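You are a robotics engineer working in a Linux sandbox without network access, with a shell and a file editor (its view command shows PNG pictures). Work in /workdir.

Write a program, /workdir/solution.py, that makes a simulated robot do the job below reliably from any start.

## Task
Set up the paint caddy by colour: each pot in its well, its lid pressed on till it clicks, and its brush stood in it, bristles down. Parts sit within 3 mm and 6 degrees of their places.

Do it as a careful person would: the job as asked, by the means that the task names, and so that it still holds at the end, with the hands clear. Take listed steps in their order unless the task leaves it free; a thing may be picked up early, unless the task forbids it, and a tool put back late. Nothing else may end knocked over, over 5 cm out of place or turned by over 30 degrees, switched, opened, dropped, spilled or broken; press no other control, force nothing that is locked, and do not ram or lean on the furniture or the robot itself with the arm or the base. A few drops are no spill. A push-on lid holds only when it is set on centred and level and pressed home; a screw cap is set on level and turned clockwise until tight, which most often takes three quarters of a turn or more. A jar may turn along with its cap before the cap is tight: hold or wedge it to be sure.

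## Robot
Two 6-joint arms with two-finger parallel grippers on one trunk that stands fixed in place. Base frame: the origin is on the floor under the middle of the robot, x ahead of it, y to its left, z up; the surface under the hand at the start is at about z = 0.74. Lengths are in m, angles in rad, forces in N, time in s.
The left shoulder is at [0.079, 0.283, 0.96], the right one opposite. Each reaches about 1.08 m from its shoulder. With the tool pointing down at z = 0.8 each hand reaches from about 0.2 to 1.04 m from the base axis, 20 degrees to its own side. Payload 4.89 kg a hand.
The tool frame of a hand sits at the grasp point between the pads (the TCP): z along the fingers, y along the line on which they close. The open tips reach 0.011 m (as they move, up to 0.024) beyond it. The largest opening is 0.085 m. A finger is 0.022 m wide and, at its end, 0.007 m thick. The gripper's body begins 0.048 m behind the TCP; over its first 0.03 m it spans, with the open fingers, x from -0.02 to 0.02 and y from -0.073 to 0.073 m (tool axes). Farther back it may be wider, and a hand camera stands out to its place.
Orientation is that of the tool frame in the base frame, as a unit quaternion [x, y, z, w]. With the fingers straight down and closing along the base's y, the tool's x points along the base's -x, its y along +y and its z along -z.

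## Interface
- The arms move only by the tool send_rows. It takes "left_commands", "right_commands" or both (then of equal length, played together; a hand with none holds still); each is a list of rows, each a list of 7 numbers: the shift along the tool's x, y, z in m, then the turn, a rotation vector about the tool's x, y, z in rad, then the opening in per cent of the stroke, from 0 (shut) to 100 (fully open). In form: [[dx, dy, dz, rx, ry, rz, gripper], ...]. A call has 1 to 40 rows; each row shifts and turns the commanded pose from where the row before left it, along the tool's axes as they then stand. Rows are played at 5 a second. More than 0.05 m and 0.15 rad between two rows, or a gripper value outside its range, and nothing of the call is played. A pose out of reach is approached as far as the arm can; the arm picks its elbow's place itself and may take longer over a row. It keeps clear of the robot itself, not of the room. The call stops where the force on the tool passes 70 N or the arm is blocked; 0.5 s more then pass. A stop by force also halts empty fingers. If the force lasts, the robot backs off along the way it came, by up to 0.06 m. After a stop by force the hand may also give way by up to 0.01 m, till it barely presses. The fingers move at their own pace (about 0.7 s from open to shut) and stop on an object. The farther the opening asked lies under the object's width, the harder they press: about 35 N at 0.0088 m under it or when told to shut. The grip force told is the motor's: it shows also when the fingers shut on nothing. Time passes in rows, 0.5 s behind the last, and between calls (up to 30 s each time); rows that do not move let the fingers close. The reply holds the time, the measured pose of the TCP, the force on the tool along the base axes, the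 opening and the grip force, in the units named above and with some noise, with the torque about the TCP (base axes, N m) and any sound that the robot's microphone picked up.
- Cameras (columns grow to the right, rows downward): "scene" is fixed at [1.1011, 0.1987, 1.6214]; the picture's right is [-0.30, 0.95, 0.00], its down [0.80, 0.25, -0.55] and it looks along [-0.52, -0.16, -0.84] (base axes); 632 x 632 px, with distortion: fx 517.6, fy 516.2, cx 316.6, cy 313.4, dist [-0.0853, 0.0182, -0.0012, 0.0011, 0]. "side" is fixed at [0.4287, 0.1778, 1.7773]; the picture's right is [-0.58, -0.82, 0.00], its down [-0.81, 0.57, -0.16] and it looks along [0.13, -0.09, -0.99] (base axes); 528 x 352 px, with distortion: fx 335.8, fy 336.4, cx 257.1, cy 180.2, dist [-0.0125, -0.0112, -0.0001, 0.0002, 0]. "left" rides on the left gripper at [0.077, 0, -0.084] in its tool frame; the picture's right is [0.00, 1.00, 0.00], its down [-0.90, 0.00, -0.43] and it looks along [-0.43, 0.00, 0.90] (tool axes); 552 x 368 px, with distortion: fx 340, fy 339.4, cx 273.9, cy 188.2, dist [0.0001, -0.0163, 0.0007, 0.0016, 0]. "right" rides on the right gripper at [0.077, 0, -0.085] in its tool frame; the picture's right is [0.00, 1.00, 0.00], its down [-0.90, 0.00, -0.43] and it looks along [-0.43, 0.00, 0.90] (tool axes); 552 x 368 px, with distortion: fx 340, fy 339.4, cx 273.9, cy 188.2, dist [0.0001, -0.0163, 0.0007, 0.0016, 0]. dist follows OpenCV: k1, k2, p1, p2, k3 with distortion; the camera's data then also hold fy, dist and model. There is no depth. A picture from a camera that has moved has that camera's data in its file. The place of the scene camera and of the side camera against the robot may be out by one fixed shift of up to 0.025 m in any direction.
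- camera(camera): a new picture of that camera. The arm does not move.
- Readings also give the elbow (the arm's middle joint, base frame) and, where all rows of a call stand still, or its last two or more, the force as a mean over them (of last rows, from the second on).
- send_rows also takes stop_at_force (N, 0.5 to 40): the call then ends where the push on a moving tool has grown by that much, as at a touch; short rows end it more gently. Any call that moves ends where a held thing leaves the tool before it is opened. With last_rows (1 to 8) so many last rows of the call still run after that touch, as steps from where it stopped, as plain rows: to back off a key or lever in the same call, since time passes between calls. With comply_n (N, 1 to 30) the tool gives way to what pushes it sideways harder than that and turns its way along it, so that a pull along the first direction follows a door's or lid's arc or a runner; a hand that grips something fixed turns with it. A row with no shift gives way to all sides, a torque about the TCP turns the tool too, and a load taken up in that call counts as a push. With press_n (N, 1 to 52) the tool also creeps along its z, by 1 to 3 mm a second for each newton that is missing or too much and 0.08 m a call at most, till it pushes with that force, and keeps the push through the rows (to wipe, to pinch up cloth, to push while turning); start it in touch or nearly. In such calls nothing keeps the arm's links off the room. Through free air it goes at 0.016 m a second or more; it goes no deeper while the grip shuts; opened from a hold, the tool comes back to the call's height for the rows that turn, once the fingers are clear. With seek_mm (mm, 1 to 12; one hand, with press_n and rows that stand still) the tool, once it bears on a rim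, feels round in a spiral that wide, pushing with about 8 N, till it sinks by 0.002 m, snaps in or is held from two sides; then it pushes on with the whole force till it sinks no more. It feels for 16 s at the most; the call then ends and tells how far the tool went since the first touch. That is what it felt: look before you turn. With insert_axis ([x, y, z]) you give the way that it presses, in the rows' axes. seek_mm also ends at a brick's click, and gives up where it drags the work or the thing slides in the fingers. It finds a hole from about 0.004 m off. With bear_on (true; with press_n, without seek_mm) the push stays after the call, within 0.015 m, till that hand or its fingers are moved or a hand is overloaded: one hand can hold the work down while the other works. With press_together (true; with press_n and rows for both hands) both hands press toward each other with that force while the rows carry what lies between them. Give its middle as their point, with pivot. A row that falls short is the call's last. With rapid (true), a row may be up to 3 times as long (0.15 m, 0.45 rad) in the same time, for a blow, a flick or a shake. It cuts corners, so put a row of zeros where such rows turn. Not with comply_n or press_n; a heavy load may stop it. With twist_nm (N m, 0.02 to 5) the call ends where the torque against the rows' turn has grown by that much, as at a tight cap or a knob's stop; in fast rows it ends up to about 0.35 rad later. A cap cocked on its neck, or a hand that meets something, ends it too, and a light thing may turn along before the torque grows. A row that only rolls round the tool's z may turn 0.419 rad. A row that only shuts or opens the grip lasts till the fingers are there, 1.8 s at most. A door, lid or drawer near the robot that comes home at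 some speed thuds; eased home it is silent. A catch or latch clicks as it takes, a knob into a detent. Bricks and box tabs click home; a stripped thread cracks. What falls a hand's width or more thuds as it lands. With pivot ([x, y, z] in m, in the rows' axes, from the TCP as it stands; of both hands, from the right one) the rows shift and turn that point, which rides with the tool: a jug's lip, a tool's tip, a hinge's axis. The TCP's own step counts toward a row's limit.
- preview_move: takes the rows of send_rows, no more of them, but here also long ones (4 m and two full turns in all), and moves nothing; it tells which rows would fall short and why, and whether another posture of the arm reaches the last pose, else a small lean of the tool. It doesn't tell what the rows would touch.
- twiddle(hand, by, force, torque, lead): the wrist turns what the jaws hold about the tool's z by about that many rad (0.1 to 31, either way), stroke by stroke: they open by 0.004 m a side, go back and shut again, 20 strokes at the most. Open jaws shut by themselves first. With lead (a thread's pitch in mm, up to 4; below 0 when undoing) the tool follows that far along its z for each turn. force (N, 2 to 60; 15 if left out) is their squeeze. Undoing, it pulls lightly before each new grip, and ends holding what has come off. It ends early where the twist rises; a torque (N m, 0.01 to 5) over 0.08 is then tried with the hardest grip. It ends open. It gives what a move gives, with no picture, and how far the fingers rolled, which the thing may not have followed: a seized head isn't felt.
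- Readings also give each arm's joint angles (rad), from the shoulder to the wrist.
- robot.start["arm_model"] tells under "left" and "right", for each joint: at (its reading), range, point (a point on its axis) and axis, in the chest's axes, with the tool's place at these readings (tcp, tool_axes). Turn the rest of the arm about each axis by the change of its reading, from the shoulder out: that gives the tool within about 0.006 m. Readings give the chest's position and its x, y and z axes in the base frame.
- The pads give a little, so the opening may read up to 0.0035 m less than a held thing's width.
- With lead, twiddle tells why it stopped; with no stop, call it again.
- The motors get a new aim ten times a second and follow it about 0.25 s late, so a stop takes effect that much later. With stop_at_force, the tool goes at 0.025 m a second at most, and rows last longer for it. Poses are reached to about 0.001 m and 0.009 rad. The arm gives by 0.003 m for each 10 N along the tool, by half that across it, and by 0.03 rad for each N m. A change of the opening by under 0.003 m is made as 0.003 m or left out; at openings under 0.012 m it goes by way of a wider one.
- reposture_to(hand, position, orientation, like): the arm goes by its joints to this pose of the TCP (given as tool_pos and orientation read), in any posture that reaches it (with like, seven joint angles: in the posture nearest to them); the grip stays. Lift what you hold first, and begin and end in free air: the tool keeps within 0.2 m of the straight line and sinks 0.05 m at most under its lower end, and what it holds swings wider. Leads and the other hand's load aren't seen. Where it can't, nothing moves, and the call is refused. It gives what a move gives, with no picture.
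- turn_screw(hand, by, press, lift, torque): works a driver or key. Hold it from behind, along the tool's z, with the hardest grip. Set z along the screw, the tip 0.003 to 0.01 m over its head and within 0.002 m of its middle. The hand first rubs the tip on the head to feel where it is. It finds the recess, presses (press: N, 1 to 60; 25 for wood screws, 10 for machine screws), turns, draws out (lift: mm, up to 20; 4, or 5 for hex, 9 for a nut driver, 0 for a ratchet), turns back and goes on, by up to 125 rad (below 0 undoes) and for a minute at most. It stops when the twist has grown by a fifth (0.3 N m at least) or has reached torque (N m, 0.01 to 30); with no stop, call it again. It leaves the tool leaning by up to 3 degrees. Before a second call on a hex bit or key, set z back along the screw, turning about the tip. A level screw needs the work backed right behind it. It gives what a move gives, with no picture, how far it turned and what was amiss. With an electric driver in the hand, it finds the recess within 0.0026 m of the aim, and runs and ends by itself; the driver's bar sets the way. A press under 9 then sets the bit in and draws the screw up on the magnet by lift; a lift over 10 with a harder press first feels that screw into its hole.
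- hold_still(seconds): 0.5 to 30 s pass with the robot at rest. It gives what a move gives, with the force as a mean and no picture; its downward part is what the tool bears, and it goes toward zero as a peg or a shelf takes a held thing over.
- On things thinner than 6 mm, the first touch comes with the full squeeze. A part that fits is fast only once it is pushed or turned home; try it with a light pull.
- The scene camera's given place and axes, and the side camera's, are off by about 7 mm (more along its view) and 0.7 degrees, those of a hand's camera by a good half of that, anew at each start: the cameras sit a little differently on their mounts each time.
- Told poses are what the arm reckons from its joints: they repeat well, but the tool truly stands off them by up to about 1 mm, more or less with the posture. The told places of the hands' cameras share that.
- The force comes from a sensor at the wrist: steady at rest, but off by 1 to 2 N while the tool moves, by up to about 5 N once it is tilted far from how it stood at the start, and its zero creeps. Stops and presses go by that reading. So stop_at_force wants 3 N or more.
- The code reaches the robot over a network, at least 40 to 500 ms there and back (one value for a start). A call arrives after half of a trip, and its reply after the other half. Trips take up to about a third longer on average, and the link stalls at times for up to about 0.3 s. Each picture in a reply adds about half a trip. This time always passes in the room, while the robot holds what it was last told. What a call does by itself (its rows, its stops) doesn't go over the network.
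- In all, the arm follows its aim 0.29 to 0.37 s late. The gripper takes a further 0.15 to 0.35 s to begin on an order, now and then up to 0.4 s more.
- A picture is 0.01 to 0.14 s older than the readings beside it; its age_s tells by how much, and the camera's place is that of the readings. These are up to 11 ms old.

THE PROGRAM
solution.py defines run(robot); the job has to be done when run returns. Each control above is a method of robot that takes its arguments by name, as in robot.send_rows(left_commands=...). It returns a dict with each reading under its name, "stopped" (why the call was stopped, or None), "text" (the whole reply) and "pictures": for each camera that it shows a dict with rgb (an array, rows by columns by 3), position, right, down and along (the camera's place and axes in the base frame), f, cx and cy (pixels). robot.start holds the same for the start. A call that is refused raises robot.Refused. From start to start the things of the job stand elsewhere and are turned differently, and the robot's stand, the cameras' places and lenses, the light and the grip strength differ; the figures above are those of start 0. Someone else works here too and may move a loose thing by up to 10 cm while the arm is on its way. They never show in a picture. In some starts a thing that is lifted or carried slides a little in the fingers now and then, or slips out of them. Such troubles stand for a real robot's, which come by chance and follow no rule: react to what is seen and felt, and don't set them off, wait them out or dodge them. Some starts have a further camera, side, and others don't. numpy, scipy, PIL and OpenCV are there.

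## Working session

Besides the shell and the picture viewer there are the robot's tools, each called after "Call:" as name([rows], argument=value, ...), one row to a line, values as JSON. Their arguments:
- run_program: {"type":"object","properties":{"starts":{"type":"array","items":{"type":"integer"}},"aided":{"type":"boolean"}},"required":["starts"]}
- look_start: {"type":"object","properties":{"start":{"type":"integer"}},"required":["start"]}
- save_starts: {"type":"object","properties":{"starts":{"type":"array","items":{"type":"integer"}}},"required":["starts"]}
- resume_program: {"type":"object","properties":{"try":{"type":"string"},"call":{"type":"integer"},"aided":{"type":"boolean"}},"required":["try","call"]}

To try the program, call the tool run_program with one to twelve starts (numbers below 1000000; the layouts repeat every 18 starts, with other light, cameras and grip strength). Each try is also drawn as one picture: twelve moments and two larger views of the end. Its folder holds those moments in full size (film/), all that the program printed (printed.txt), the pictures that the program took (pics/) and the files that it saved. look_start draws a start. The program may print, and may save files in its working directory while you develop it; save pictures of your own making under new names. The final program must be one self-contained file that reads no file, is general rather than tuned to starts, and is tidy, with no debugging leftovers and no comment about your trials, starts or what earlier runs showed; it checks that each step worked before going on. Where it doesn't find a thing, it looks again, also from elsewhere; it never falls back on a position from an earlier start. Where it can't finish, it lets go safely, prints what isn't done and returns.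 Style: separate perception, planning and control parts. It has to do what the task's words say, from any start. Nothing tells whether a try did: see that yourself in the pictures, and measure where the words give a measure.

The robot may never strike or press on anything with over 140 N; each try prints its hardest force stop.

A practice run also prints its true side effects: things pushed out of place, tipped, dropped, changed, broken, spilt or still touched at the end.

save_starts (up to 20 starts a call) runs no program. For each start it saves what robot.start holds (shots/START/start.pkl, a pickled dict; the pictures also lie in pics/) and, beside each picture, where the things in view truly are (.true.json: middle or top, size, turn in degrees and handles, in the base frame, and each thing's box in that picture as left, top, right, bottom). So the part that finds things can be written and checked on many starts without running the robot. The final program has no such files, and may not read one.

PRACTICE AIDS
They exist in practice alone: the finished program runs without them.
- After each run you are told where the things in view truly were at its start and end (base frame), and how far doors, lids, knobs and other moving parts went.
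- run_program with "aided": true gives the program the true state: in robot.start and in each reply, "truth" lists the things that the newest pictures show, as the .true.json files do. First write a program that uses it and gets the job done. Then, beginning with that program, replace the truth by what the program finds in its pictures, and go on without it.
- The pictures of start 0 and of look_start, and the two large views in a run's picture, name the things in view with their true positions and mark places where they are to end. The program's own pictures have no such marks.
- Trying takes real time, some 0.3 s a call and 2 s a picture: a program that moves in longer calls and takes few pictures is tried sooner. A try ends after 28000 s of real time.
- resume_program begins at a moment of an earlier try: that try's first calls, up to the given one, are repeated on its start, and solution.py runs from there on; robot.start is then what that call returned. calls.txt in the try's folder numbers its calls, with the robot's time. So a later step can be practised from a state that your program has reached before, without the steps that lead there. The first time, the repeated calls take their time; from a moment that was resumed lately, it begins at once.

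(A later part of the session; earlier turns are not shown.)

```bash
cd /workdir; mkdir -p dev out; cat > dev/summ.py <<'E'
import pickle, json, glob, numpy as np, cv2
ims=[]
for s in range(18):
    d=pickle.load(open(f'shots/{s}/start.pkl','rb'))
    th={}
    for f in glob.glob(f'shots/{s}/pics/*.true.json'):
        for t in json.load(open(f))['things']: th[t['name']]=t
    print('==',s,d['left_tool_pos'],d['right_tool_pos'],list(d['pictures']), d['pictures']['scene']['position'], d['pictures']['scene']['rgb'].shape, d['pictures']['left']['rgb'].shape, d['pictures']['left']['f'], d['chest position'])
    for n in sorted(th,key=lambda n:n.split()[-1]+n):
        t=th[n]; print('   ',n,t['centre'],t['size'],t['yaw'],t['tilt'],t['foot_top_z'])
    ims.append(cv2.resize(d['pictures']['scene']['rgb'][...,::-1],(632,632)))
for k in range(3):
    cv2.imwrite(f'out/scenes{k}.png',np.vstack([np.hstack(ims[6*k+3*r:6*k+3*r+3]) for r in range(2)]))
E
python3 dev/summ.py
```

```text
== 0 [0.6981, 0.3744, 1.0596] [0.5478, -0.1189, 1.097] ['scene', 'right', 'left', 'side'] [1.1011 0.1987 1.6214] (632, 632, 3) (368, 552, 3) 340.0 [-0.0001, 0.0002, 0.96]
    blue chubby brush [0.748, -0.247, 0.817] [0.017, 0.017, 0.142] -95.0 0 [0.746, 0.888]
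    green chubby brush [0.752, -0.203, 0.817] [0.017, 0.017, 0.142] -95.0 0 [0.746, 0.888]
    orange chubby brush [0.741, -0.334, 0.817] [0.017, 0.017, 0.142] -95.0 0 [0.746, 0.888]
    red chubby brush [0.745, -0.291, 0.817] [0.017, 0.017, 0.142] -95.0 0 [0.746, 0.888]
    yellow chubby brush [0.755, -0.159, 0.817] [0.017, 0.017, 0.142] -95.0 0 [0.746, 0.888]
    paint caddy [0.61, 0.0, 0.753] [0.27, 0.16, 0.026] -90.0 0 [0.74, 0.766]
    blue funnel lid [0.743, 0.116, 0.751] [0.057, 0.057, 0.022] -13.0 0 [0.74, 0.762]
    green funnel lid [0.466, 0.29, 0.751] [0.057, 0.057, 0.022] -84.0 0 [0.74, 0.762]
    orange funnel lid [0.472, -0.332, 0.751] [0.057, 0.057, 0.022] 6.0 0 [0.74, 0.762]
    red funnel lid [0.574, -0.325, 0.751] [0.057, 0.057, 0.022] -125.0 0 [0.74, 0.762]
    yellow funnel lid [0.59, -0.213, 0.751] [0.057, 0.057, 0.022] 164.0 0 [0.74, 0.762]
    blue paint pot [0.489, -0.19, 0.767] [0.05, 0.05, 0.055] -159.0 0 [0.74, 0.795]
    green paint pot [0.579, 0.368, 0.767] [0.05, 0.05, 0.055] 83.0 0 [0.74, 0.795]
    orange paint pot [0.671, 0.26, 0.767] [0.05, 0.05, 0.055] -9.0 0 [0.74, 0.795]
    red paint pot [0.549, 0.217, 0.767] [0.05, 0.05, 0.055] -107.0 0 [0.74, 0.795]
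    yellow paint pot [0.748, 0.211, 0.767] [0.05, 0.05, 0.055] -67.0 0 [0.74, 0.795]
== 1 [0.5962, 0.3937, 1.0962] [0.5904, -0.1494, 1.0393] ['scene', 'right', 'left', 'side'] [ 0.125  -0.6467  1.3943] (632, 632, 3) (368, 552, 3) 340.0 [-0.0, 0.0001, 0.96]
    blue chubby brush [0.771, -0.276, 0.817] [0.017, 0.017, 0.142] -77.0 0 [0.746, 0.888]
    green chubby brush [0.761, -0.233, 0.817] [0.017, 0.017, 0.142] -77.0 0 [0.746, 0.888]
    orange chubby brush [0.791, -0.362, 0.817] [0.017, 0.017, 0.142] -77.0 0 [0.746, 0.888]
    red chubby brush [0.781, -0.319, 0.817] [0.017, 0.017, 0.142] -77.0 0 [0.746, 0.888]
    yellow chubby brush [0.751, -0.19, 0.817] [0.017, 0.017, 0.142] -77.0 0 [0.746, 0.888]
    paint caddy [0.651, 0.043, 0.753] [0.27, 0.16, 0.026] -80.0 0 [0.74, 0.766]
    blue funnel lid [0.758, 0.319, 0.751] [0.057, 0.057, 0.022] -74.0 0 [0.74, 0.762]
    green funnel lid [0.543, 0.465, 0.751] [0.057, 0.057, 0.022] 118.0 0 [0.74, 0.762]
    orange funnel lid [0.543, -0.215, 0.751] [0.057, 0.057, 0.022] 86.0 0 [0.74, 0.762]
    red funnel lid [0.66, -0.186, 0.751] [0.057, 0.057, 0.022] 38.0 0 [0.74, 0.762]
    yellow funnel lid [0.478, -0.094, 0.751] [0.057, 0.057, 0.022] 166.0 0 [0.74, 0.762]
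    blue paint pot [0.504, 0.051, 0.767] [0.05, 0.05, 0.055] 80.0 0 [0.74, 0.795]
    green paint pot [0.61, 0.334, 0.767] [0.05, 0.05, 0.055] -88.0 0 [0.74, 0.795]
    orange paint pot [0.624, 0.25, 0.767] [0.05, 0.05, 0.055] 6.0 0 [0.74, 0.795]
    red paint pot [0.516, 0.308, 0.767] [0.05, 0.05, 0.055] 176.0 0 [0.74, 0.795]
    yellow paint pot [0.71, 0.476, 0.767] [0.05, 0.05, 0.055] 8.0 0 [0.74, 0.795]
== 2 [0.5108, 0.2312, 1.0725] [0.6099, -0.1665, 1.0851] ['scene', 'right', 'left', 'side'] [ 0.5839 -0.6264  1.51  ] (632, 632, 3) (368, 552, 3) 340.0 [-0.0001, 0.0, 0.9598]
    blue chubby brush [0.94, -0.308, 0.817] [0.017, 0.017, 0.142] -87.0 0 [0.746, 0.888]
    green chubby brush [0.937, -0.264, 0.817] [0.017, 0.017, 0.142] -87.0 0 [0.746, 0.888]
    orange chubby brush [0.944, -0.396, 0.817] [0.017, 0.017, 0.142] -87.0 0 [0.746, 0.888]
    red chubby brush [0.942, -0.352, 0.817] [0.017, 0.017, 0.142] -87.0 0 [0.746, 0.888]
    yellow chubby brush [0.935, -0.22, 0.817] [0.017, 0.017, 0.142] -87.0 0 [0.746, 0.888]
    paint caddy [0.761, 0.019, 0.753] [0.27, 0.16, 0.026] -6.0 0 [0.74, 0.766]
    blue funnel lid [0.92, 0.26, 0.751] [0.057, 0.057, 0.022] 94.0 0 [0.74, 0.762]
    green funnel lid [0.62, 0.288, 0.751] [0.057, 0.057, 0.022] -22.0 0 [0.74, 0.762]
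    orange funnel lid [0.65, -0.38, 0.751] [0.057, 0.057, 0.022] 132.0 0 [0.74, 0.762]
    red funnel lid [0.777, -0.261, 0.751] [0.057, 0.057, 0.022] 86.0 0 [0.74, 0.762]
    yellow funnel lid [0.837, -0.183, 0.751] [0.057, 0.057, 0.022] 177.0 0 [0.74, 0.762]
    blue paint pot [0.679, -0.246, 0.767] [0.05, 0.05, 0.055] 171.0 0 [0.74, 0.795]
    green paint pot [0.761, 0.277, 0.767] [0.05, 0.05, 0.055] 97.0 0 [0.74, 0.795]
    orange paint pot [0.831, 0.238, 0.767] [0.05, 0.05, 0.055] -86.0 0 [0.74, 0.795]
    red paint pot [0.619, 0.188, 0.767] [0.05, 0.05, 0.055] -62.0 0 [0.74, 0.795]
    yellow paint pot [0.86, 0.357, 0.767] [0.05, 0.05, 0.055] -11.0 0 [0.74, 0.795]
== 3 [0.6638, 0.2111, 1.0561] [0.6156, -0.195, 1.0158] ['scene', 'right', 'left', 'side'] [-0.4716 -2.1427  2.2303] (632, 632, 3) (368, 552, 3) 340.0 [0.0001, -0.0001, 0.96]
    blue chubby brush [0.882, -0.312, 0.817] [0.017, 0.017, 0.142] -71.0 0 [0.746, 0.888]
    green chubby brush [0.868, -0.27, 0.817] [0.017, 0.017, 0.142] -71.0 0 [0.746, 0.888]
    orange chubby brush [0.911, -0.395, 0.817] [0.017, 0.017, 0.142] -71.0 0 [0.746, 0.888]
    red chubby brush [0.897, -0.353, 0.817] [0.017, 0.017, 0.142] -71.0 0 [0.746, 0.888]
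    yellow chubby brush [0.854, -0.228, 0.817] [0.017, 0.017, 0.142] -71.0 0 [0.746, 0.888]
    paint caddy [0.667, -0.066, 0.753] [0.27, 0.16, 0.026] -170.0 0 [0.74, 0.766]
    blue funnel lid [0.748, 0.096, 0.751] [0.057, 0.057, 0.022] -175.0 0 [0.74, 0.762]
    green funnel lid [0.543, 0.194, 0.751] [0.057, 0.057, 0.022] 146.0 0 [0.74, 0.762]
    orange funnel lid [0.606, -0.36, 0.751] [0.057, 0.057, 0.022] -13.0 0 [0.74, 0.762]
    red funnel lid [0.696, -0.427, 0.751] [0.057, 0.057, 0.022] 52.0 0 [0.74, 0.762]
    yellow funnel lid [0.755, -0.274, 0.751] [0.057, 0.057, 0.022] 136.0 0 [0.74, 0.762]
    blue paint pot [0.51, -0.24, 0.767] [0.05, 0.05, 0.055] -74.0 0 [0.74, 0.795]
    green paint pot [0.735, 0.199, 0.767] [0.05, 0.05, 0.055] -173.0 0 [0.74, 0.795]
    orange paint pot [0.63, 0.159, 0.767] [0.05, 0.05, 0.055] 21.0 0 [0.74, 0.795]
    red paint pot [0.533, 0.086, 0.767] [0.05, 0.05, 0.055] -142.0 0 [0.74, 0.795]
    yellow paint pot [0.757, 0.292, 0.767] [0.05, 0.05, 0.055] -39.0 0 [0.74, 0.795]
== 4 [0.633, 0.4519, 1.0495] [0.5484, -0.1169, 0.9928] ['scene', 'right', 'left', 'side'] [0.114  0.6485 1.3768] (632, 632, 3) (368, 552, 3) 340.0 [-0.0, 0.0001, 0.96]
    blue chubby brush [0.747, -0.222, 0.817] [0.017, 0.017, 0.142] -84.0 0 [0.746, 0.888]
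    green chubby brush [0.742, -0.178, 0.817] [0.017, 0.017, 0.142] -84.0 0 [0.746, 0.888]
    orange chubby brush [0.757, -0.309, 0.817] [0.017, 0.017, 0.142] -84.0 0 [0.746, 0.888]
    red chubby brush [0.752, -0.265, 0.817] [0.017, 0.017, 0.142] -84.0 0 [0.746, 0.888]
    yellow chubby brush [0.737, -0.134, 0.817] [0.017, 0.017, 0.142] -84.0 0 [0.746, 0.888]
    paint caddy [0.582, 0.133, 0.753] [0.27, 0.16, 0.026] -78.0 0 [0.74, 0.766]
    blue funnel lid [0.799, 0.261, 0.751] [0.057, 0.057, 0.022] 106.0 0 [0.74, 0.762]
    green funnel lid [0.442, 0.375, 0.751] [0.057, 0.057, 0.022] -86.0 0 [0.74, 0.762]
    orange funnel lid [0.475, -0.224, 0.751] [0.057, 0.057, 0.022] 120.0 0 [0.74, 0.762]
    red funnel lid [0.625, -0.198, 0.751] [0.057, 0.057, 0.022] -127.0 0 [0.74, 0.762]
    yellow funnel lid [0.633, -0.075, 0.751] [0.057, 0.057, 0.022] -93.0 0 [0.74, 0.762]
    blue paint pot [0.517, -0.082, 0.767] [0.05, 0.05, 0.055] 108.0 0 [0.74, 0.795]
    green paint pot [0.613, 0.422, 0.767] [0.05, 0.05, 0.055] -113.0 0 [0.74, 0.795]
    orange paint pot [0.6, 0.329, 0.767] [0.05, 0.05, 0.055] 160.0 0 [0.74, 0.795]
    red paint pot [0.522, 0.386, 0.767] [0.05, 0.05, 0.055] -173.0 0 [0.74, 0.795]
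    yellow paint pot [0.77, 0.465, 0.767] [0.05, 0.05, 0.055] 96.0 0 [0.74, 0.795]
== 5 [0.6328, 0.2748, 1.0246] [0.5785, -0.2797, 1.0837] ['scene', 'right', 'left', 'side'] [ 0.1136 -1.0015  1.52  ] (632, 632, 3) (368, 552, 3) 340.0 [-0.0001, 0.0001, 0.96]
    blue chubby brush [0.867, -0.35, 0.817] [0.017, 0.017, 0.142] -79.0 0 [0.746, 0.888]
    green chubby brush [0.859, -0.307, 0.817] [0.017, 0.017, 0.142] -79.0 0 [0.746, 0.888]
    orange chubby brush [0.884, -0.436, 0.817] [0.017, 0.017, 0.142] -79.0 0 [0.746, 0.888]
    red chubby brush [0.875, -0.393, 0.817] [0.017, 0.017, 0.142] -79.0 0 [0.746, 0.888]
    yellow chubby brush [0.85, -0.263, 0.817] [0.017, 0.017, 0.142] -79.0 0 [0.746, 0.888]
    paint caddy [0.655, -0.039, 0.753] [0.27, 0.16, 0.026] 83.0 0 [0.74, 0.766]
    blue funnel lid [0.839, 0.189, 0.751] [0.057, 0.057, 0.022] -48.0 0 [0.74, 0.762]
    green funnel lid [0.551, 0.165, 0.751] [0.057, 0.057, 0.022] 5.0 0 [0.74, 0.762]
    orange funnel lid [0.581, -0.361, 0.751] [0.057, 0.057, 0.022] 92.0 0 [0.74, 0.762]
    red funnel lid [0.755, -0.402, 0.751] [0.057, 0.057, 0.022] 17.0 0 [0.74, 0.762]
    yellow funnel lid [0.727, -0.238, 0.751] [0.057, 0.057, 0.022] -114.0 0 [0.74, 0.762]
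    blue paint pot [0.607, -0.264, 0.767] [0.05, 0.05, 0.055] 106.0 0 [0.74, 0.795]
    green paint pot [0.582, 0.348, 0.767] [0.05, 0.05, 0.055] -99.0 0 [0.74, 0.795]
    orange paint pot [0.746, 0.186, 0.767] [0.05, 0.05, 0.055] -101.0 0 [0.74, 0.795]
    red paint pot [0.642, 0.161, 0.767] [0.05, 0.05, 0.055] -101.0 0 [0.74, 0.795]
    yellow paint pot [0.757, 0.309, 0.767] [0.05, 0.05, 0.055] 127.0 0 [0.74, 0.795]
== 6 [0.6496, 0.417, 1.0926] [0.4251, -0.5599, 1.082] ['scene', 'right', 'left', 'side'] [1.4586 0.0573 1.4739] (632, 632, 3) (368, 552, 3) 340.0 [0.0001, -0.0, 0.96]
    blue chubby brush [0.871, -0.274, 0.817] [0.017, 0.017, 0.142] -118.0 0 [0.746, 0.888]
    green chubby brush [0.891, -0.235, 0.817] [0.017, 0.017, 0.142] -118.0 0 [0.746, 0.888]
    orange chubby brush [0.83, -0.352, 0.817] [0.017, 0.017, 0.142] -118.0 0 [0.746, 0.888]
    red chubby brush [0.851, -0.313, 0.817] [0.017, 0.017, 0.142] -118.0 0 [0.746, 0.888]
    yellow chubby brush [0.912, -0.196, 0.817] [0.017, 0.017, 0.142] -118.0 0 [0.746, 0.888]
    paint caddy [0.72, 0.035, 0.753] [0.27, 0.16, 0.026] -93.0 0 [0.74, 0.766]
    blue funnel lid [0.771, 0.264, 0.751] [0.057, 0.057, 0.022] 67.0 0 [0.74, 0.762]
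    green funnel lid [0.627, 0.465, 0.751] [0.057, 0.057, 0.022] -34.0 0 [0.74, 0.762]
    orange funnel lid [0.625, -0.297, 0.751] [0.057, 0.057, 0.022] -118.0 0 [0.74, 0.762]
    red funnel lid [0.726, -0.273, 0.751] [0.057, 0.057, 0.022] 160.0 0 [0.74, 0.762]
    yellow funnel lid [0.685, -0.181, 0.751] [0.057, 0.057, 0.022] 29.0 0 [0.74, 0.762]
    blue paint pot [0.559, -0.077, 0.767] [0.05, 0.05, 0.055] 21.0 0 [0.74, 0.795]
    green paint pot [0.561, 0.321, 0.767] [0.05, 0.05, 0.055] -53.0 0 [0.74, 0.795]
    orange paint pot [0.67, 0.265, 0.767] [0.05, 0.05, 0.055] -10.0 0 [0.74, 0.795]
    red paint pot [0.572, 0.228, 0.767] [0.05, 0.05, 0.055] 48.0 0 [0.74, 0.795]
    yellow paint pot [0.799, 0.361, 0.767] [0.05, 0.05, 0.055] -71.0 0 [0.74, 0.795]
== 7 [0.5249, 0.291, 1.0297] [0.6837, -0.1947, 1.018] ['scene', 'right', 'left', 'side'] [1.2801 0.343  1.3934] (632, 632, 3) (368, 552, 3) 340.0 [-0.0002, 0.0, 0.9601]
    blue chubby brush [0.812, -0.287, 0.817] [0.017, 0.017, 0.142] -85.0 0 [0.746, 0.888]
    green chubby brush [0.808, -0.243, 0.817] [0.017, 0.017, 0.142] -85.0 0 [0.746, 0.888]
    orange chubby brush [0.819, -0.375, 0.817] [0.017, 0.017, 0.142] -85.0 0 [0.746, 0.888]
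    red chubby brush [0.815, -0.331, 0.817] [0.017, 0.017, 0.142] -85.0 0 [0.746, 0.888]
    yellow chubby brush [0.805, -0.2, 0.817] [0.017, 0.017, 0.142] -85.0 0 [0.746, 0.888]
    paint caddy [0.617, 0.048, 0.753] [0.27, 0.16, 0.026] -6.0 0 [0.74, 0.766]
    blue funnel lid [0.693, 0.198, 0.751] [0.057, 0.057, 0.022] -133.0 0 [0.74, 0.762]
    green funnel lid [0.582, 0.397, 0.751] [0.057, 0.057, 0.022] 119.0 0 [0.74, 0.762]
    orange funnel lid [0.591, -0.251, 0.751] [0.057, 0.057, 0.022] -153.0 0 [0.74, 0.762]
    red funnel lid [0.697, -0.249, 0.751] [0.057, 0.057, 0.022] -2.0 0 [0.74, 0.762]
    yellow funnel lid [0.652, -0.113, 0.751] [0.057, 0.057, 0.022] -173.0 0 [0.74, 0.762]
    blue paint pot [0.502, -0.127, 0.767] [0.05, 0.05, 0.055] -40.0 0 [0.74, 0.795]
    green paint pot [0.594, 0.301, 0.767] [0.05, 0.05, 0.055] -161.0 0 [0.74, 0.795]
    orange paint pot [0.587, 0.202, 0.767] [0.05, 0.05, 0.055] 166.0 0 [0.74, 0.795]
    red paint pot [0.458, 0.235, 0.767] [0.05, 0.05, 0.055] 61.0 0 [0.74, 0.795]
    yellow paint pot [0.718, 0.326, 0.767] [0.05, 0.05, 0.055] 64.0 0 [0.74, 0.795]
== 8 [0.6787, 0.4387, 1.0697] [0.6372, -0.1263, 1.0172] ['scene', 'right', 'left', 'side'] [0.1496 0.6385 1.3395] (632, 632, 3) (368, 552, 3) 340.0 [-0.0, 0.0003, 0.9601]
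    blue chubby brush [0.761, -0.121, 0.817] [0.017, 0.017, 0.142] -88.0 0 [0.746, 0.888]
    green chubby brush [0.759, -0.077, 0.817] [0.017, 0.017, 0.142] -88.0 0 [0.746, 0.888]
    orange chubby brush [0.763, -0.209, 0.817] [0.017, 0.017, 0.142] -88.0 0 [0.746, 0.888]
    red chubby brush [0.762, -0.165, 0.817] [0.017, 0.017, 0.142] -88.0 0 [0.746, 0.888]
    yellow chubby brush [0.758, -0.033, 0.817] [0.017, 0.017, 0.142] -88.0 0 [0.746, 0.888]
    paint caddy [0.682, 0.143, 0.753] [0.27, 0.16, 0.026] 180.0 0 [0.74, 0.766]
    blue funnel lid [0.752, 0.329, 0.751] [0.057, 0.057, 0.022] 3.0 0 [0.74, 0.762]
    green funnel lid [0.504, 0.409, 0.751] [0.057, 0.057, 0.022] -162.0 0 [0.74, 0.762]
    orange funnel lid [0.528, -0.187, 0.751] [0.057, 0.057, 0.022] -52.0 0 [0.74, 0.762]
    red funnel lid [0.674, -0.201, 0.751] [0.057, 0.057, 0.022] 145.0 0 [0.74, 0.762]
    yellow funnel lid [0.658, -0.071, 0.751] [0.057, 0.057, 0.022] -153.0 0 [0.74, 0.762]
    blue paint pot [0.552, -0.092, 0.767] [0.05, 0.05, 0.055] -13.0 0 [0.74, 0.795]
    green paint pot [0.642, 0.34, 0.767] [0.05, 0.05, 0.055] -102.0 0 [0.74, 0.795]
    orange paint pot [0.558, 0.323, 0.767] [0.05, 0.05, 0.055] -35.0 0 [0.74, 0.795]
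    red paint pot [0.472, 0.139, 0.767] [0.05, 0.05, 0.055] 20.0 0 [0.74, 0.795]
    yellow paint pot [0.756, 0.419, 0.767] [0.05, 0.05, 0.055] -40.0 0 [0.74, 0.795]
== 9 [0.6255, 0.3205, 1.0888] [0.5404, -0.1509, 1.0734] ['scene', 'right', 'left', 'side'] [ 0.5548 -0.6506  1.4909] (632, 632, 3) (368, 552, 3) 340.0 [-0.0001, -0.0, 0.96]
    blue chubby brush [0.825, -0.276, 0.817] [0.017, 0.017, 0.142] -105.0 0 [0.746, 0.888]
    green chubby brush [0.836, -0.233, 0.817] [0.017, 0.017, 0.142] -105.0 0 [0.746, 0.888]
    orange chubby brush [0.802, -0.36, 0.817] [0.017, 0.017, 0.142] -105.0 0 [0.746, 0.888]
    red chubby brush [0.813, -0.318, 0.817] [0.017, 0.017, 0.142] -105.0 0 [0.746, 0.888]
    yellow chubby brush [0.848, -0.191, 0.817] [0.017, 0.017, 0.142] -105.0 0 [0.746, 0.888]
    paint caddy [0.696, 0.018, 0.753] [0.27, 0.16, 0.026] -15.0 0 [0.74, 0.766]
    blue funnel lid [0.8, 0.227, 0.751] [0.057, 0.057, 0.022] -2.0 0 [0.74, 0.762]
    green funnel lid [0.557, 0.281, 0.751] [0.057, 0.057, 0.022] -180.0 0 [0.74, 0.762]
    orange funnel lid [0.538, -0.29, 0.751] [0.057, 0.057, 0.022] 5.0 0 [0.74, 0.762]
    red funnel lid [0.716, -0.325, 0.751] [0.057, 0.057, 0.022] 15.0 0 [0.74, 0.762]
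    yellow funnel lid [0.621, -0.173, 0.751] [0.057, 0.057, 0.022] -57.0 0 [0.74, 0.762]
    blue paint pot [0.52, -0.16, 0.767] [0.05, 0.05, 0.055] 92.0 0 [0.74, 0.795]
    green paint pot [0.54, 0.4, 0.767] [0.05, 0.05, 0.055] -115.0 0 [0.74, 0.795]
    orange paint pot [0.65, 0.27, 0.767] [0.05, 0.05, 0.055] 154.0 0 [0.74, 0.795]
    red paint pot [0.564, 0.184, 0.767] [0.05, 0.05, 0.055] 89.0 0 [0.74, 0.795]
    yellow paint pot [0.782, 0.35, 0.767] [0.05, 0.05, 0.055] 84.0 0 [0.74, 0.795]
== 10 [0.6907, 0.3252, 1.0456] [0.5699, -0.2298, 1.0047] ['scene', 'right', 'left', 'side'] [ 0.6085 -0.7217  1.42  ] (632, 632, 3) (368, 552, 3) 340.0 [-0.0, 0.0, 0.9598]
    blue chubby brush [0.951, -0.266, 0.817] [0.017, 0.017, 0.142] -81.0 0 [0.746, 0.888]
    green chubby brush [0.944, -0.222, 0.817] [0.017, 0.017, 0.142] -81.0 0 [0.746, 0.888]
    orange chubby brush [0.964, -0.353, 0.817] [0.017, 0.017, 0.142] -81.0 0 [0.746, 0.888]
    red chubby brush [0.957, -0.309, 0.817] [0.017, 0.017, 0.142] -81.0 0 [0.746, 0.888]
    yellow chubby brush [0.937, -0.179, 0.817] [0.017, 0.017, 0.142] -81.0 0 [0.746, 0.888]
    paint caddy [0.767, 0.034, 0.753] [0.27, 0.16, 0.026] -92.0 0 [0.74, 0.766]
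    blue funnel lid [0.927, 0.178, 0.751] [0.057, 0.057, 0.022] 130.0 0 [0.74, 0.762]
    green funnel lid [0.637, 0.356, 0.751] [0.057, 0.057, 0.022] -27.0 0 [0.74, 0.762]
    orange funnel lid [0.66, -0.381, 0.751] [0.057, 0.057, 0.022] 23.0 0 [0.74, 0.762]
    red funnel lid [0.825, -0.288, 0.751] [0.057, 0.057, 0.022] 109.0 0 [0.74, 0.762]
    yellow funnel lid [0.728, -0.222, 0.751] [0.057, 0.057, 0.022] -83.0 0 [0.74, 0.762]
    blue paint pot [0.646, -0.166, 0.767] [0.05, 0.05, 0.055] 176.0 0 [0.74, 0.795]
    green paint pot [0.73, 0.367, 0.767] [0.05, 0.05, 0.055] -124.0 0 [0.74, 0.795]
    orange paint pot [0.787, 0.242, 0.767] [0.05, 0.05, 0.055] -18.0 0 [0.74, 0.795]
    red paint pot [0.64, 0.115, 0.767] [0.05, 0.05, 0.055] 95.0 0 [0.74, 0.795]
    yellow paint pot [0.926, 0.334, 0.767] [0.05, 0.05, 0.055] 124.0 0 [0.74, 0.795]
== 11 [0.694, 0.3923, 1.0476] [0.6323, -0.146, 1.0316] ['scene', 'right', 'left', 'side'] [1.4916 0.4656 1.7305] (632, 632, 3) (368, 552, 3) 340.0 [0.0, 0.0, 0.9599]
    blue chubby brush [0.788, -0.218, 0.817] [0.017, 0.017, 0.142] -108.0 0 [0.746, 0.888]
    green chubby brush [0.802, -0.176, 0.817] [0.017, 0.017, 0.142] -108.0 0 [0.746, 0.888]
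    orange chubby brush [0.761, -0.302, 0.817] [0.017, 0.017, 0.142] -108.0 0 [0.746, 0.888]
    red chubby brush [0.775, -0.26, 0.817] [0.017, 0.017, 0.142] -108.0 0 [0.746, 0.888]
    yellow chubby brush [0.816, -0.134, 0.817] [0.017, 0.017, 0.142] -108.0 0 [0.746, 0.888]
    paint caddy [0.715, 0.031, 0.753] [0.27, 0.16, 0.026] 178.0 0 [0.74, 0.766]
    blue funnel lid [0.807, 0.286, 0.751] [0.057, 0.057, 0.022] 96.0 0 [0.74, 0.762]
    green funnel lid [0.528, 0.27, 0.751] [0.057, 0.057, 0.022] -20.0 0 [0.74, 0.762]
    orange funnel lid [0.514, -0.281, 0.751] [0.057, 0.057, 0.022] -75.0 0 [0.74, 0.762]
    red funnel lid [0.637, -0.236, 0.751] [0.057, 0.057, 0.022] 95.0 0 [0.74, 0.762]
    yellow funnel lid [0.622, -0.134, 0.751] [0.057, 0.057, 0.022] 120.0 0 [0.74, 0.762]
    blue paint pot [0.507, -0.127, 0.767] [0.05, 0.05, 0.055] -108.0 0 [0.74, 0.795]
    green paint pot [0.617, 0.453, 0.767] [0.05, 0.05, 0.055] -134.0 0 [0.74, 0.795]
    orange paint pot [0.703, 0.312, 0.767] [0.05, 0.05, 0.055] -128.0 0 [0.74, 0.795]
    red paint pot [0.698, 0.206, 0.767] [0.05, 0.05, 0.055] 67.0 0 [0.74, 0.795]
    yellow paint pot [0.714, 0.491, 0.767] [0.05, 0.05, 0.055] 61.0 0 [0.74, 0.795]
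== 12 [0.5148, 0.336, 1.0095] [0.4281, -0.5578, 1.0964] ['scene', 'right', 'left', 'side'] [ 0.4905 -0.7628  1.6318] (632, 632, 3) (368, 552, 3) 340.0 [-0.0001, -0.0001, 0.9603]
    blue chubby brush [0.925, -0.245, 0.817] [0.017, 0.017, 0.142] -71.0 0 [0.746, 0.888]
    green chubby brush [0.911, -0.203, 0.817] [0.017, 0.017, 0.142] -71.0 0 [0.746, 0.888]
    orange chubby brush [0.954, -0.328, 0.817] [0.017, 0.017, 0.142] -71.0 0 [0.746, 0.888]
    red chubby brush [0.94, -0.286, 0.817] [0.017, 0.017, 0.142] -71.0 0 [0.746, 0.888]
    yellow chubby brush [0.897, -0.161, 0.817] [0.017, 0.017, 0.142] -71.0 0 [0.746, 0.888]
    paint caddy [0.73, 0.04, 0.753] [0.27, 0.16, 0.026] 6.0 0 [0.74, 0.766]
    blue funnel lid [0.936, 0.234, 0.751] [0.057, 0.057, 0.022] -85.0 0 [0.74, 0.762]
    green funnel lid [0.708, 0.458, 0.751] [0.057, 0.057, 0.022] -159.0 0 [0.74, 0.762]
    orange funnel lid [0.644, -0.305, 0.751] [0.057, 0.057, 0.022] -45.0 0 [0.74, 0.762]
    red funnel lid [0.801, -0.293, 0.751] [0.057, 0.057, 0.022] 22.0 0 [0.74, 0.762]
    yellow funnel lid [0.807, -0.138, 0.751] [0.057, 0.057, 0.022] -149.0 0 [0.74, 0.762]
    blue paint pot [0.65, -0.157, 0.767] [0.05, 0.05, 0.055] -18.0 0 [0.74, 0.795]
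    green paint pot [0.831, 0.327, 0.767] [0.05, 0.05, 0.055] 167.0 0 [0.74, 0.795]
    orange paint pot [0.744, 0.213, 0.767] [0.05, 0.05, 0.055] 123.0 0 [0.74, 0.795]
    red paint pot [0.646, 0.337, 0.767] [0.05, 0.05, 0.055] -59.0 0 [0.74, 0.795]
    yellow paint pot [0.89, 0.408, 0.767] [0.05, 0.05, 0.055] -147.0 0 [0.74, 0.795]
== 13 [0.6659, 0.3669, 1.029] [0.5963, -0.2106, 1.022] ['scene', 'right', 'left', 'side'] [1.328  0.0143 1.5578] (632, 632, 3) (368, 552, 3) 340.0 [-0.0, 0.0002, 0.96]
    blue chubby brush [0.886, -0.355, 0.817] [0.017, 0.017, 0.142] -82.0 0 [0.746, 0.888]
    green chubby brush [0.879, -0.312, 0.817] [0.017, 0.017, 0.142] -82.0 0 [0.746, 0.888]
    orange chubby brush [0.898, -0.442, 0.817] [0.017, 0.017, 0.142] -82.0 0 [0.746, 0.888]
    red chubby brush [0.892, -0.399, 0.817] [0.017, 0.017, 0.142] -82.0 0 [0.746, 0.888]
    yellow chubby brush [0.873, -0.268, 0.817] [0.017, 0.017, 0.142] -82.0 0 [0.746, 0.888]
    paint caddy [0.7, -0.078, 0.753] [0.27, 0.16, 0.026] -90.0 0 [0.74, 0.766]
    blue funnel lid [0.816, 0.141, 0.751] [0.057, 0.057, 0.022] 152.0 0 [0.74, 0.762]
    green funnel lid [0.607, 0.33, 0.751] [0.057, 0.057, 0.022] -172.0 0 [0.74, 0.762]
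    orange funnel lid [0.618, -0.361, 0.751] [0.057, 0.057, 0.022] -22.0 0 [0.74, 0.762]
    red funnel lid [0.754, -0.424, 0.751] [0.057, 0.057, 0.022] -175.0 0 [0.74, 0.762]
    yellow funnel lid [0.73, -0.305, 0.751] [0.057, 0.057, 0.022] -72.0 0 [0.74, 0.762]
    blue paint pot [0.57, -0.234, 0.767] [0.05, 0.05, 0.055] 8.0 0 [0.74, 0.795]
    green paint pot [0.793, 0.37, 0.767] [0.05, 0.05, 0.055] -20.0 0 [0.74, 0.795]
    orange paint pot [0.624, 0.137, 0.767] [0.05, 0.05, 0.055] -75.0 0 [0.74, 0.795]
    red paint pot [0.565, 0.023, 0.767] [0.05, 0.05, 0.055] 132.0 0 [0.74, 0.795]
    yellow paint pot [0.911, 0.356, 0.767] [0.05, 0.05, 0.055] 58.0 0 [0.74, 0.795]
== 14 [0.6628, 0.4406, 1.0393] [0.4252, -0.546, 1.1151] ['scene', 'right', 'left', 'side'] [1.5237 0.5118 1.435 ] (632, 632, 3) (368, 552, 3) 340.0 [-0.0, 0.0001, 0.9599]
    blue chubby brush [0.94, -0.235, 0.817] [0.017, 0.017, 0.142] -76.0 0 [0.746, 0.888]
    green chubby brush [0.929, -0.193, 0.817] [0.017, 0.017, 0.142] -76.0 0 [0.746, 0.888]
    orange chubby brush [0.96, -0.321, 0.817] [0.017, 0.017, 0.142] -76.0 0 [0.746, 0.888]
    red chubby brush [0.95, -0.278, 0.817] [0.017, 0.017, 0.142] -76.0 0 [0.746, 0.888]
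    yellow chubby brush [0.919, -0.15, 0.817] [0.017, 0.017, 0.142] -76.0 0 [0.746, 0.888]
    paint caddy [0.846, 0.099, 0.753] [0.27, 0.16, 0.026] -18.0 0 [0.74, 0.766]
    blue funnel lid [0.988, 0.286, 0.751] [0.057, 0.057, 0.022] -68.0 0 [0.74, 0.762]
    green funnel lid [0.672, 0.444, 0.751] [0.057, 0.057, 0.022] 48.0 0 [0.74, 0.762]
    orange funnel lid [0.667, -0.24, 0.751] [0.057, 0.057, 0.022] 101.0 0 [0.74, 0.762]
    red funnel lid [0.804, -0.244, 0.751] [0.057, 0.057, 0.022] -122.0 0 [0.74, 0.762]
    yellow funnel lid [0.787, -0.097, 0.751] [0.057, 0.057, 0.022] -97.0 0 [0.74, 0.762]
    blue paint pot [0.704, -0.141, 0.767] [0.05, 0.05, 0.055] -84.0 0 [0.74, 0.795]
    green paint pot [0.753, 0.361, 0.767] [0.05, 0.05, 0.055] 173.0 0 [0.74, 0.795]
    orange paint pot [0.853, 0.268, 0.767] [0.05, 0.05, 0.055] -93.0 0 [0.74, 0.795]
    red paint pot [0.672, 0.284, 0.767] [0.05, 0.05, 0.055] -177.0 0 [0.74, 0.795]
    yellow paint pot [0.901, 0.474, 0.767] [0.05, 0.05, 0.055] -171.0 0 [0.74, 0.795]
== 15 [0.6533, 0.2934, 1.0974] [0.521, -0.2055, 1.0194] ['scene', 'right', 'left', 'side'] [ 1.1589 -0.479   1.5614] (632, 632, 3) (368, 552, 3) 340.0 [-0.0002, -0.0001, 0.9601]
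    blue chubby brush [0.892, -0.368, 0.817] [0.017, 0.017, 0.142] -115.0 0 [0.746, 0.888]
    green chubby brush [0.911, -0.328, 0.817] [0.017, 0.017, 0.142] -115.0 0 [0.746, 0.888]
    orange chubby brush [0.854, -0.447, 0.817] [0.017, 0.017, 0.142] -115.0 0 [0.746, 0.888]
    red chubby brush [0.873, -0.407, 0.817] [0.017, 0.017, 0.142] -115.0 0 [0.746, 0.888]
    yellow chubby brush [0.93, -0.288, 0.817] [0.017, 0.017, 0.142] -115.0 0 [0.746, 0.888]
    paint caddy [0.715, -0.1, 0.753] [0.27, 0.16, 0.026] 158.0 0 [0.74, 0.766]
    blue funnel lid [0.73, 0.125, 0.751] [0.057, 0.057, 0.022] -165.0 0 [0.74, 0.762]
    green funnel lid [0.508, 0.239, 0.751] [0.057, 0.057, 0.022] 23.0 0 [0.74, 0.762]
    orange funnel lid [0.536, -0.433, 0.751] [0.057, 0.057, 0.022] 120.0 0 [0.74, 0.762]
    red funnel lid [0.722, -0.453, 0.751] [0.057, 0.057, 0.022] 111.0 0 [0.74, 0.762]
    yellow funnel lid [0.678, -0.288, 0.751] [0.057, 0.057, 0.022] 84.0 0 [0.74, 0.762]
    blue paint pot [0.52, -0.333, 0.767] [0.05, 0.05, 0.055] -108.0 0 [0.74, 0.795]
    green paint pot [0.707, 0.237, 0.767] [0.05, 0.05, 0.055] 63.0 0 [0.74, 0.795]
    orange paint pot [0.592, 0.088, 0.767] [0.05, 0.05, 0.055] -40.0 0 [0.74, 0.795]
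    red paint pot [0.51, 0.028, 0.767] [0.05, 0.05, 0.055] 176.0 0 [0.74, 0.795]
    yellow paint pot [0.831, 0.238, 0.767] [0.05, 0.05, 0.055] 87.0 0 [0.74, 0.795]
== 16 [0.5512, 0.3484, 1.044] [0.5456, -0.1278, 0.9941] ['scene', 'right', 'left', 'side'] [0.9764 0.5848 1.539 ] (632, 632, 3) (368, 552, 3) 340.0 [-0.0001, -0.0001, 0.9599]
    blue chubby brush [0.79, -0.215, 0.817] [0.017, 0.017, 0.142] -116.0 0 [0.746, 0.888]
    green chubby brush [0.809, -0.176, 0.817] [0.017, 0.017, 0.142] -116.0 0 [0.746, 0.888]
    orange chubby brush [0.75, -0.294, 0.817] [0.017, 0.017, 0.142] -116.0 0 [0.746, 0.888]
    red chubby brush [0.77, -0.255, 0.817] [0.017, 0.017, 0.142] -116.0 0 [0.746, 0.888]
    yellow chubby brush [0.829, -0.137, 0.817] [0.017, 0.017, 0.142] -116.0 0 [0.746, 0.888]
    paint caddy [0.624, 0.123, 0.753] [0.27, 0.16, 0.026] -87.0 0 [0.74, 0.766]
    blue funnel lid [0.77, 0.182, 0.751] [0.057, 0.057, 0.022] -5.0 0 [0.74, 0.762]
    green funnel lid [0.65, 0.313, 0.751] [0.057, 0.057, 0.022] -74.0 0 [0.74, 0.762]
    orange funnel lid [0.549, -0.291, 0.751] [0.057, 0.057, 0.022] 13.0 0 [0.74, 0.762]
    red funnel lid [0.649, -0.234, 0.751] [0.057, 0.057, 0.022] 166.0 0 [0.74, 0.762]
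    yellow funnel lid [0.627, -0.113, 0.751] [0.057, 0.057, 0.022] 58.0 0 [0.74, 0.762]
    blue paint pot [0.524, -0.105, 0.767] [0.05, 0.05, 0.055] -108.0 0 [0.74, 0.795]
    green paint pot [0.685, 0.427, 0.767] [0.05, 0.05, 0.055] -94.0 0 [0.74, 0.795]
    orange paint pot [0.751, 0.339, 0.767] [0.05, 0.05, 0.055] -99.0 0 [0.74, 0.795]
    red paint pot [0.559, 0.325, 0.767] [0.05, 0.05, 0.055] 151.0 0 [0.74, 0.795]
    yellow paint pot [0.842, 0.41, 0.767] [0.05, 0.05, 0.055] 68.0 0 [0.74, 0.795]
== 17 [0.6713, 0.2493, 1.0674] [0.5963, -0.2811, 1.0395] ['scene', 'right', 'left', 'side'] [1.2811 0.1302 1.4832] (632, 632, 3) (368, 552, 3) 340.0 [-0.0001, -0.0, 0.96]
    blue chubby brush [0.873, -0.337, 0.817] [0.017, 0.017, 0.142] -104.0 0 [0.746, 0.888]
    green chubby brush [0.884, -0.294, 0.817] [0.017, 0.017, 0.142] -104.0 0 [0.746, 0.888]
    orange chubby brush [0.851, -0.422, 0.817] [0.017, 0.017, 0.142] -104.0 0 [0.746, 0.888]
    red chubby brush [0.862, -0.379, 0.817] [0.017, 0.017, 0.142] -104.0 0 [0.746, 0.888]
    yellow chubby brush [0.895, -0.251, 0.817] [0.017, 0.017, 0.142] -104.0 0 [0.746, 0.888]
    paint caddy [0.672, -0.074, 0.753] [0.27, 0.16, 0.026] -4.0 0 [0.74, 0.766]
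    blue funnel lid [0.831, 0.095, 0.751] [0.057, 0.057, 0.022] -32.0 0 [0.74, 0.762]
    green funnel lid [0.591, 0.253, 0.751] [0.057, 0.057, 0.022] -83.0 0 [0.74, 0.762]
    orange funnel lid [0.598, -0.395, 0.751] [0.057, 0.057, 0.022] -57.0 0 [0.74, 0.762]
    red funnel lid [0.72, -0.379, 0.751] [0.057, 0.057, 0.022] -111.0 0 [0.74, 0.762]
    yellow funnel lid [0.721, -0.25, 0.751] [0.057, 0.057, 0.022] -2.0 0 [0.74, 0.762]
    blue paint pot [0.6, -0.274, 0.767] [0.05, 0.05, 0.055] -86.0 0 [0.74, 0.795]
    green paint pot [0.672, 0.252, 0.767] [0.05, 0.05, 0.055] -176.0 0 [0.74, 0.795]
    orange paint pot [0.718, 0.094, 0.767] [0.05, 0.05, 0.055] -72.0 0 [0.74, 0.795]
    red paint pot [0.62, 0.1, 0.767] [0.05, 0.05, 0.055] 122.0 0 [0.74, 0.795]
    yellow paint pot [0.89, 0.242, 0.767] [0.05, 0.05, 0.055] -164.0 0 [0.74, 0.795]
```

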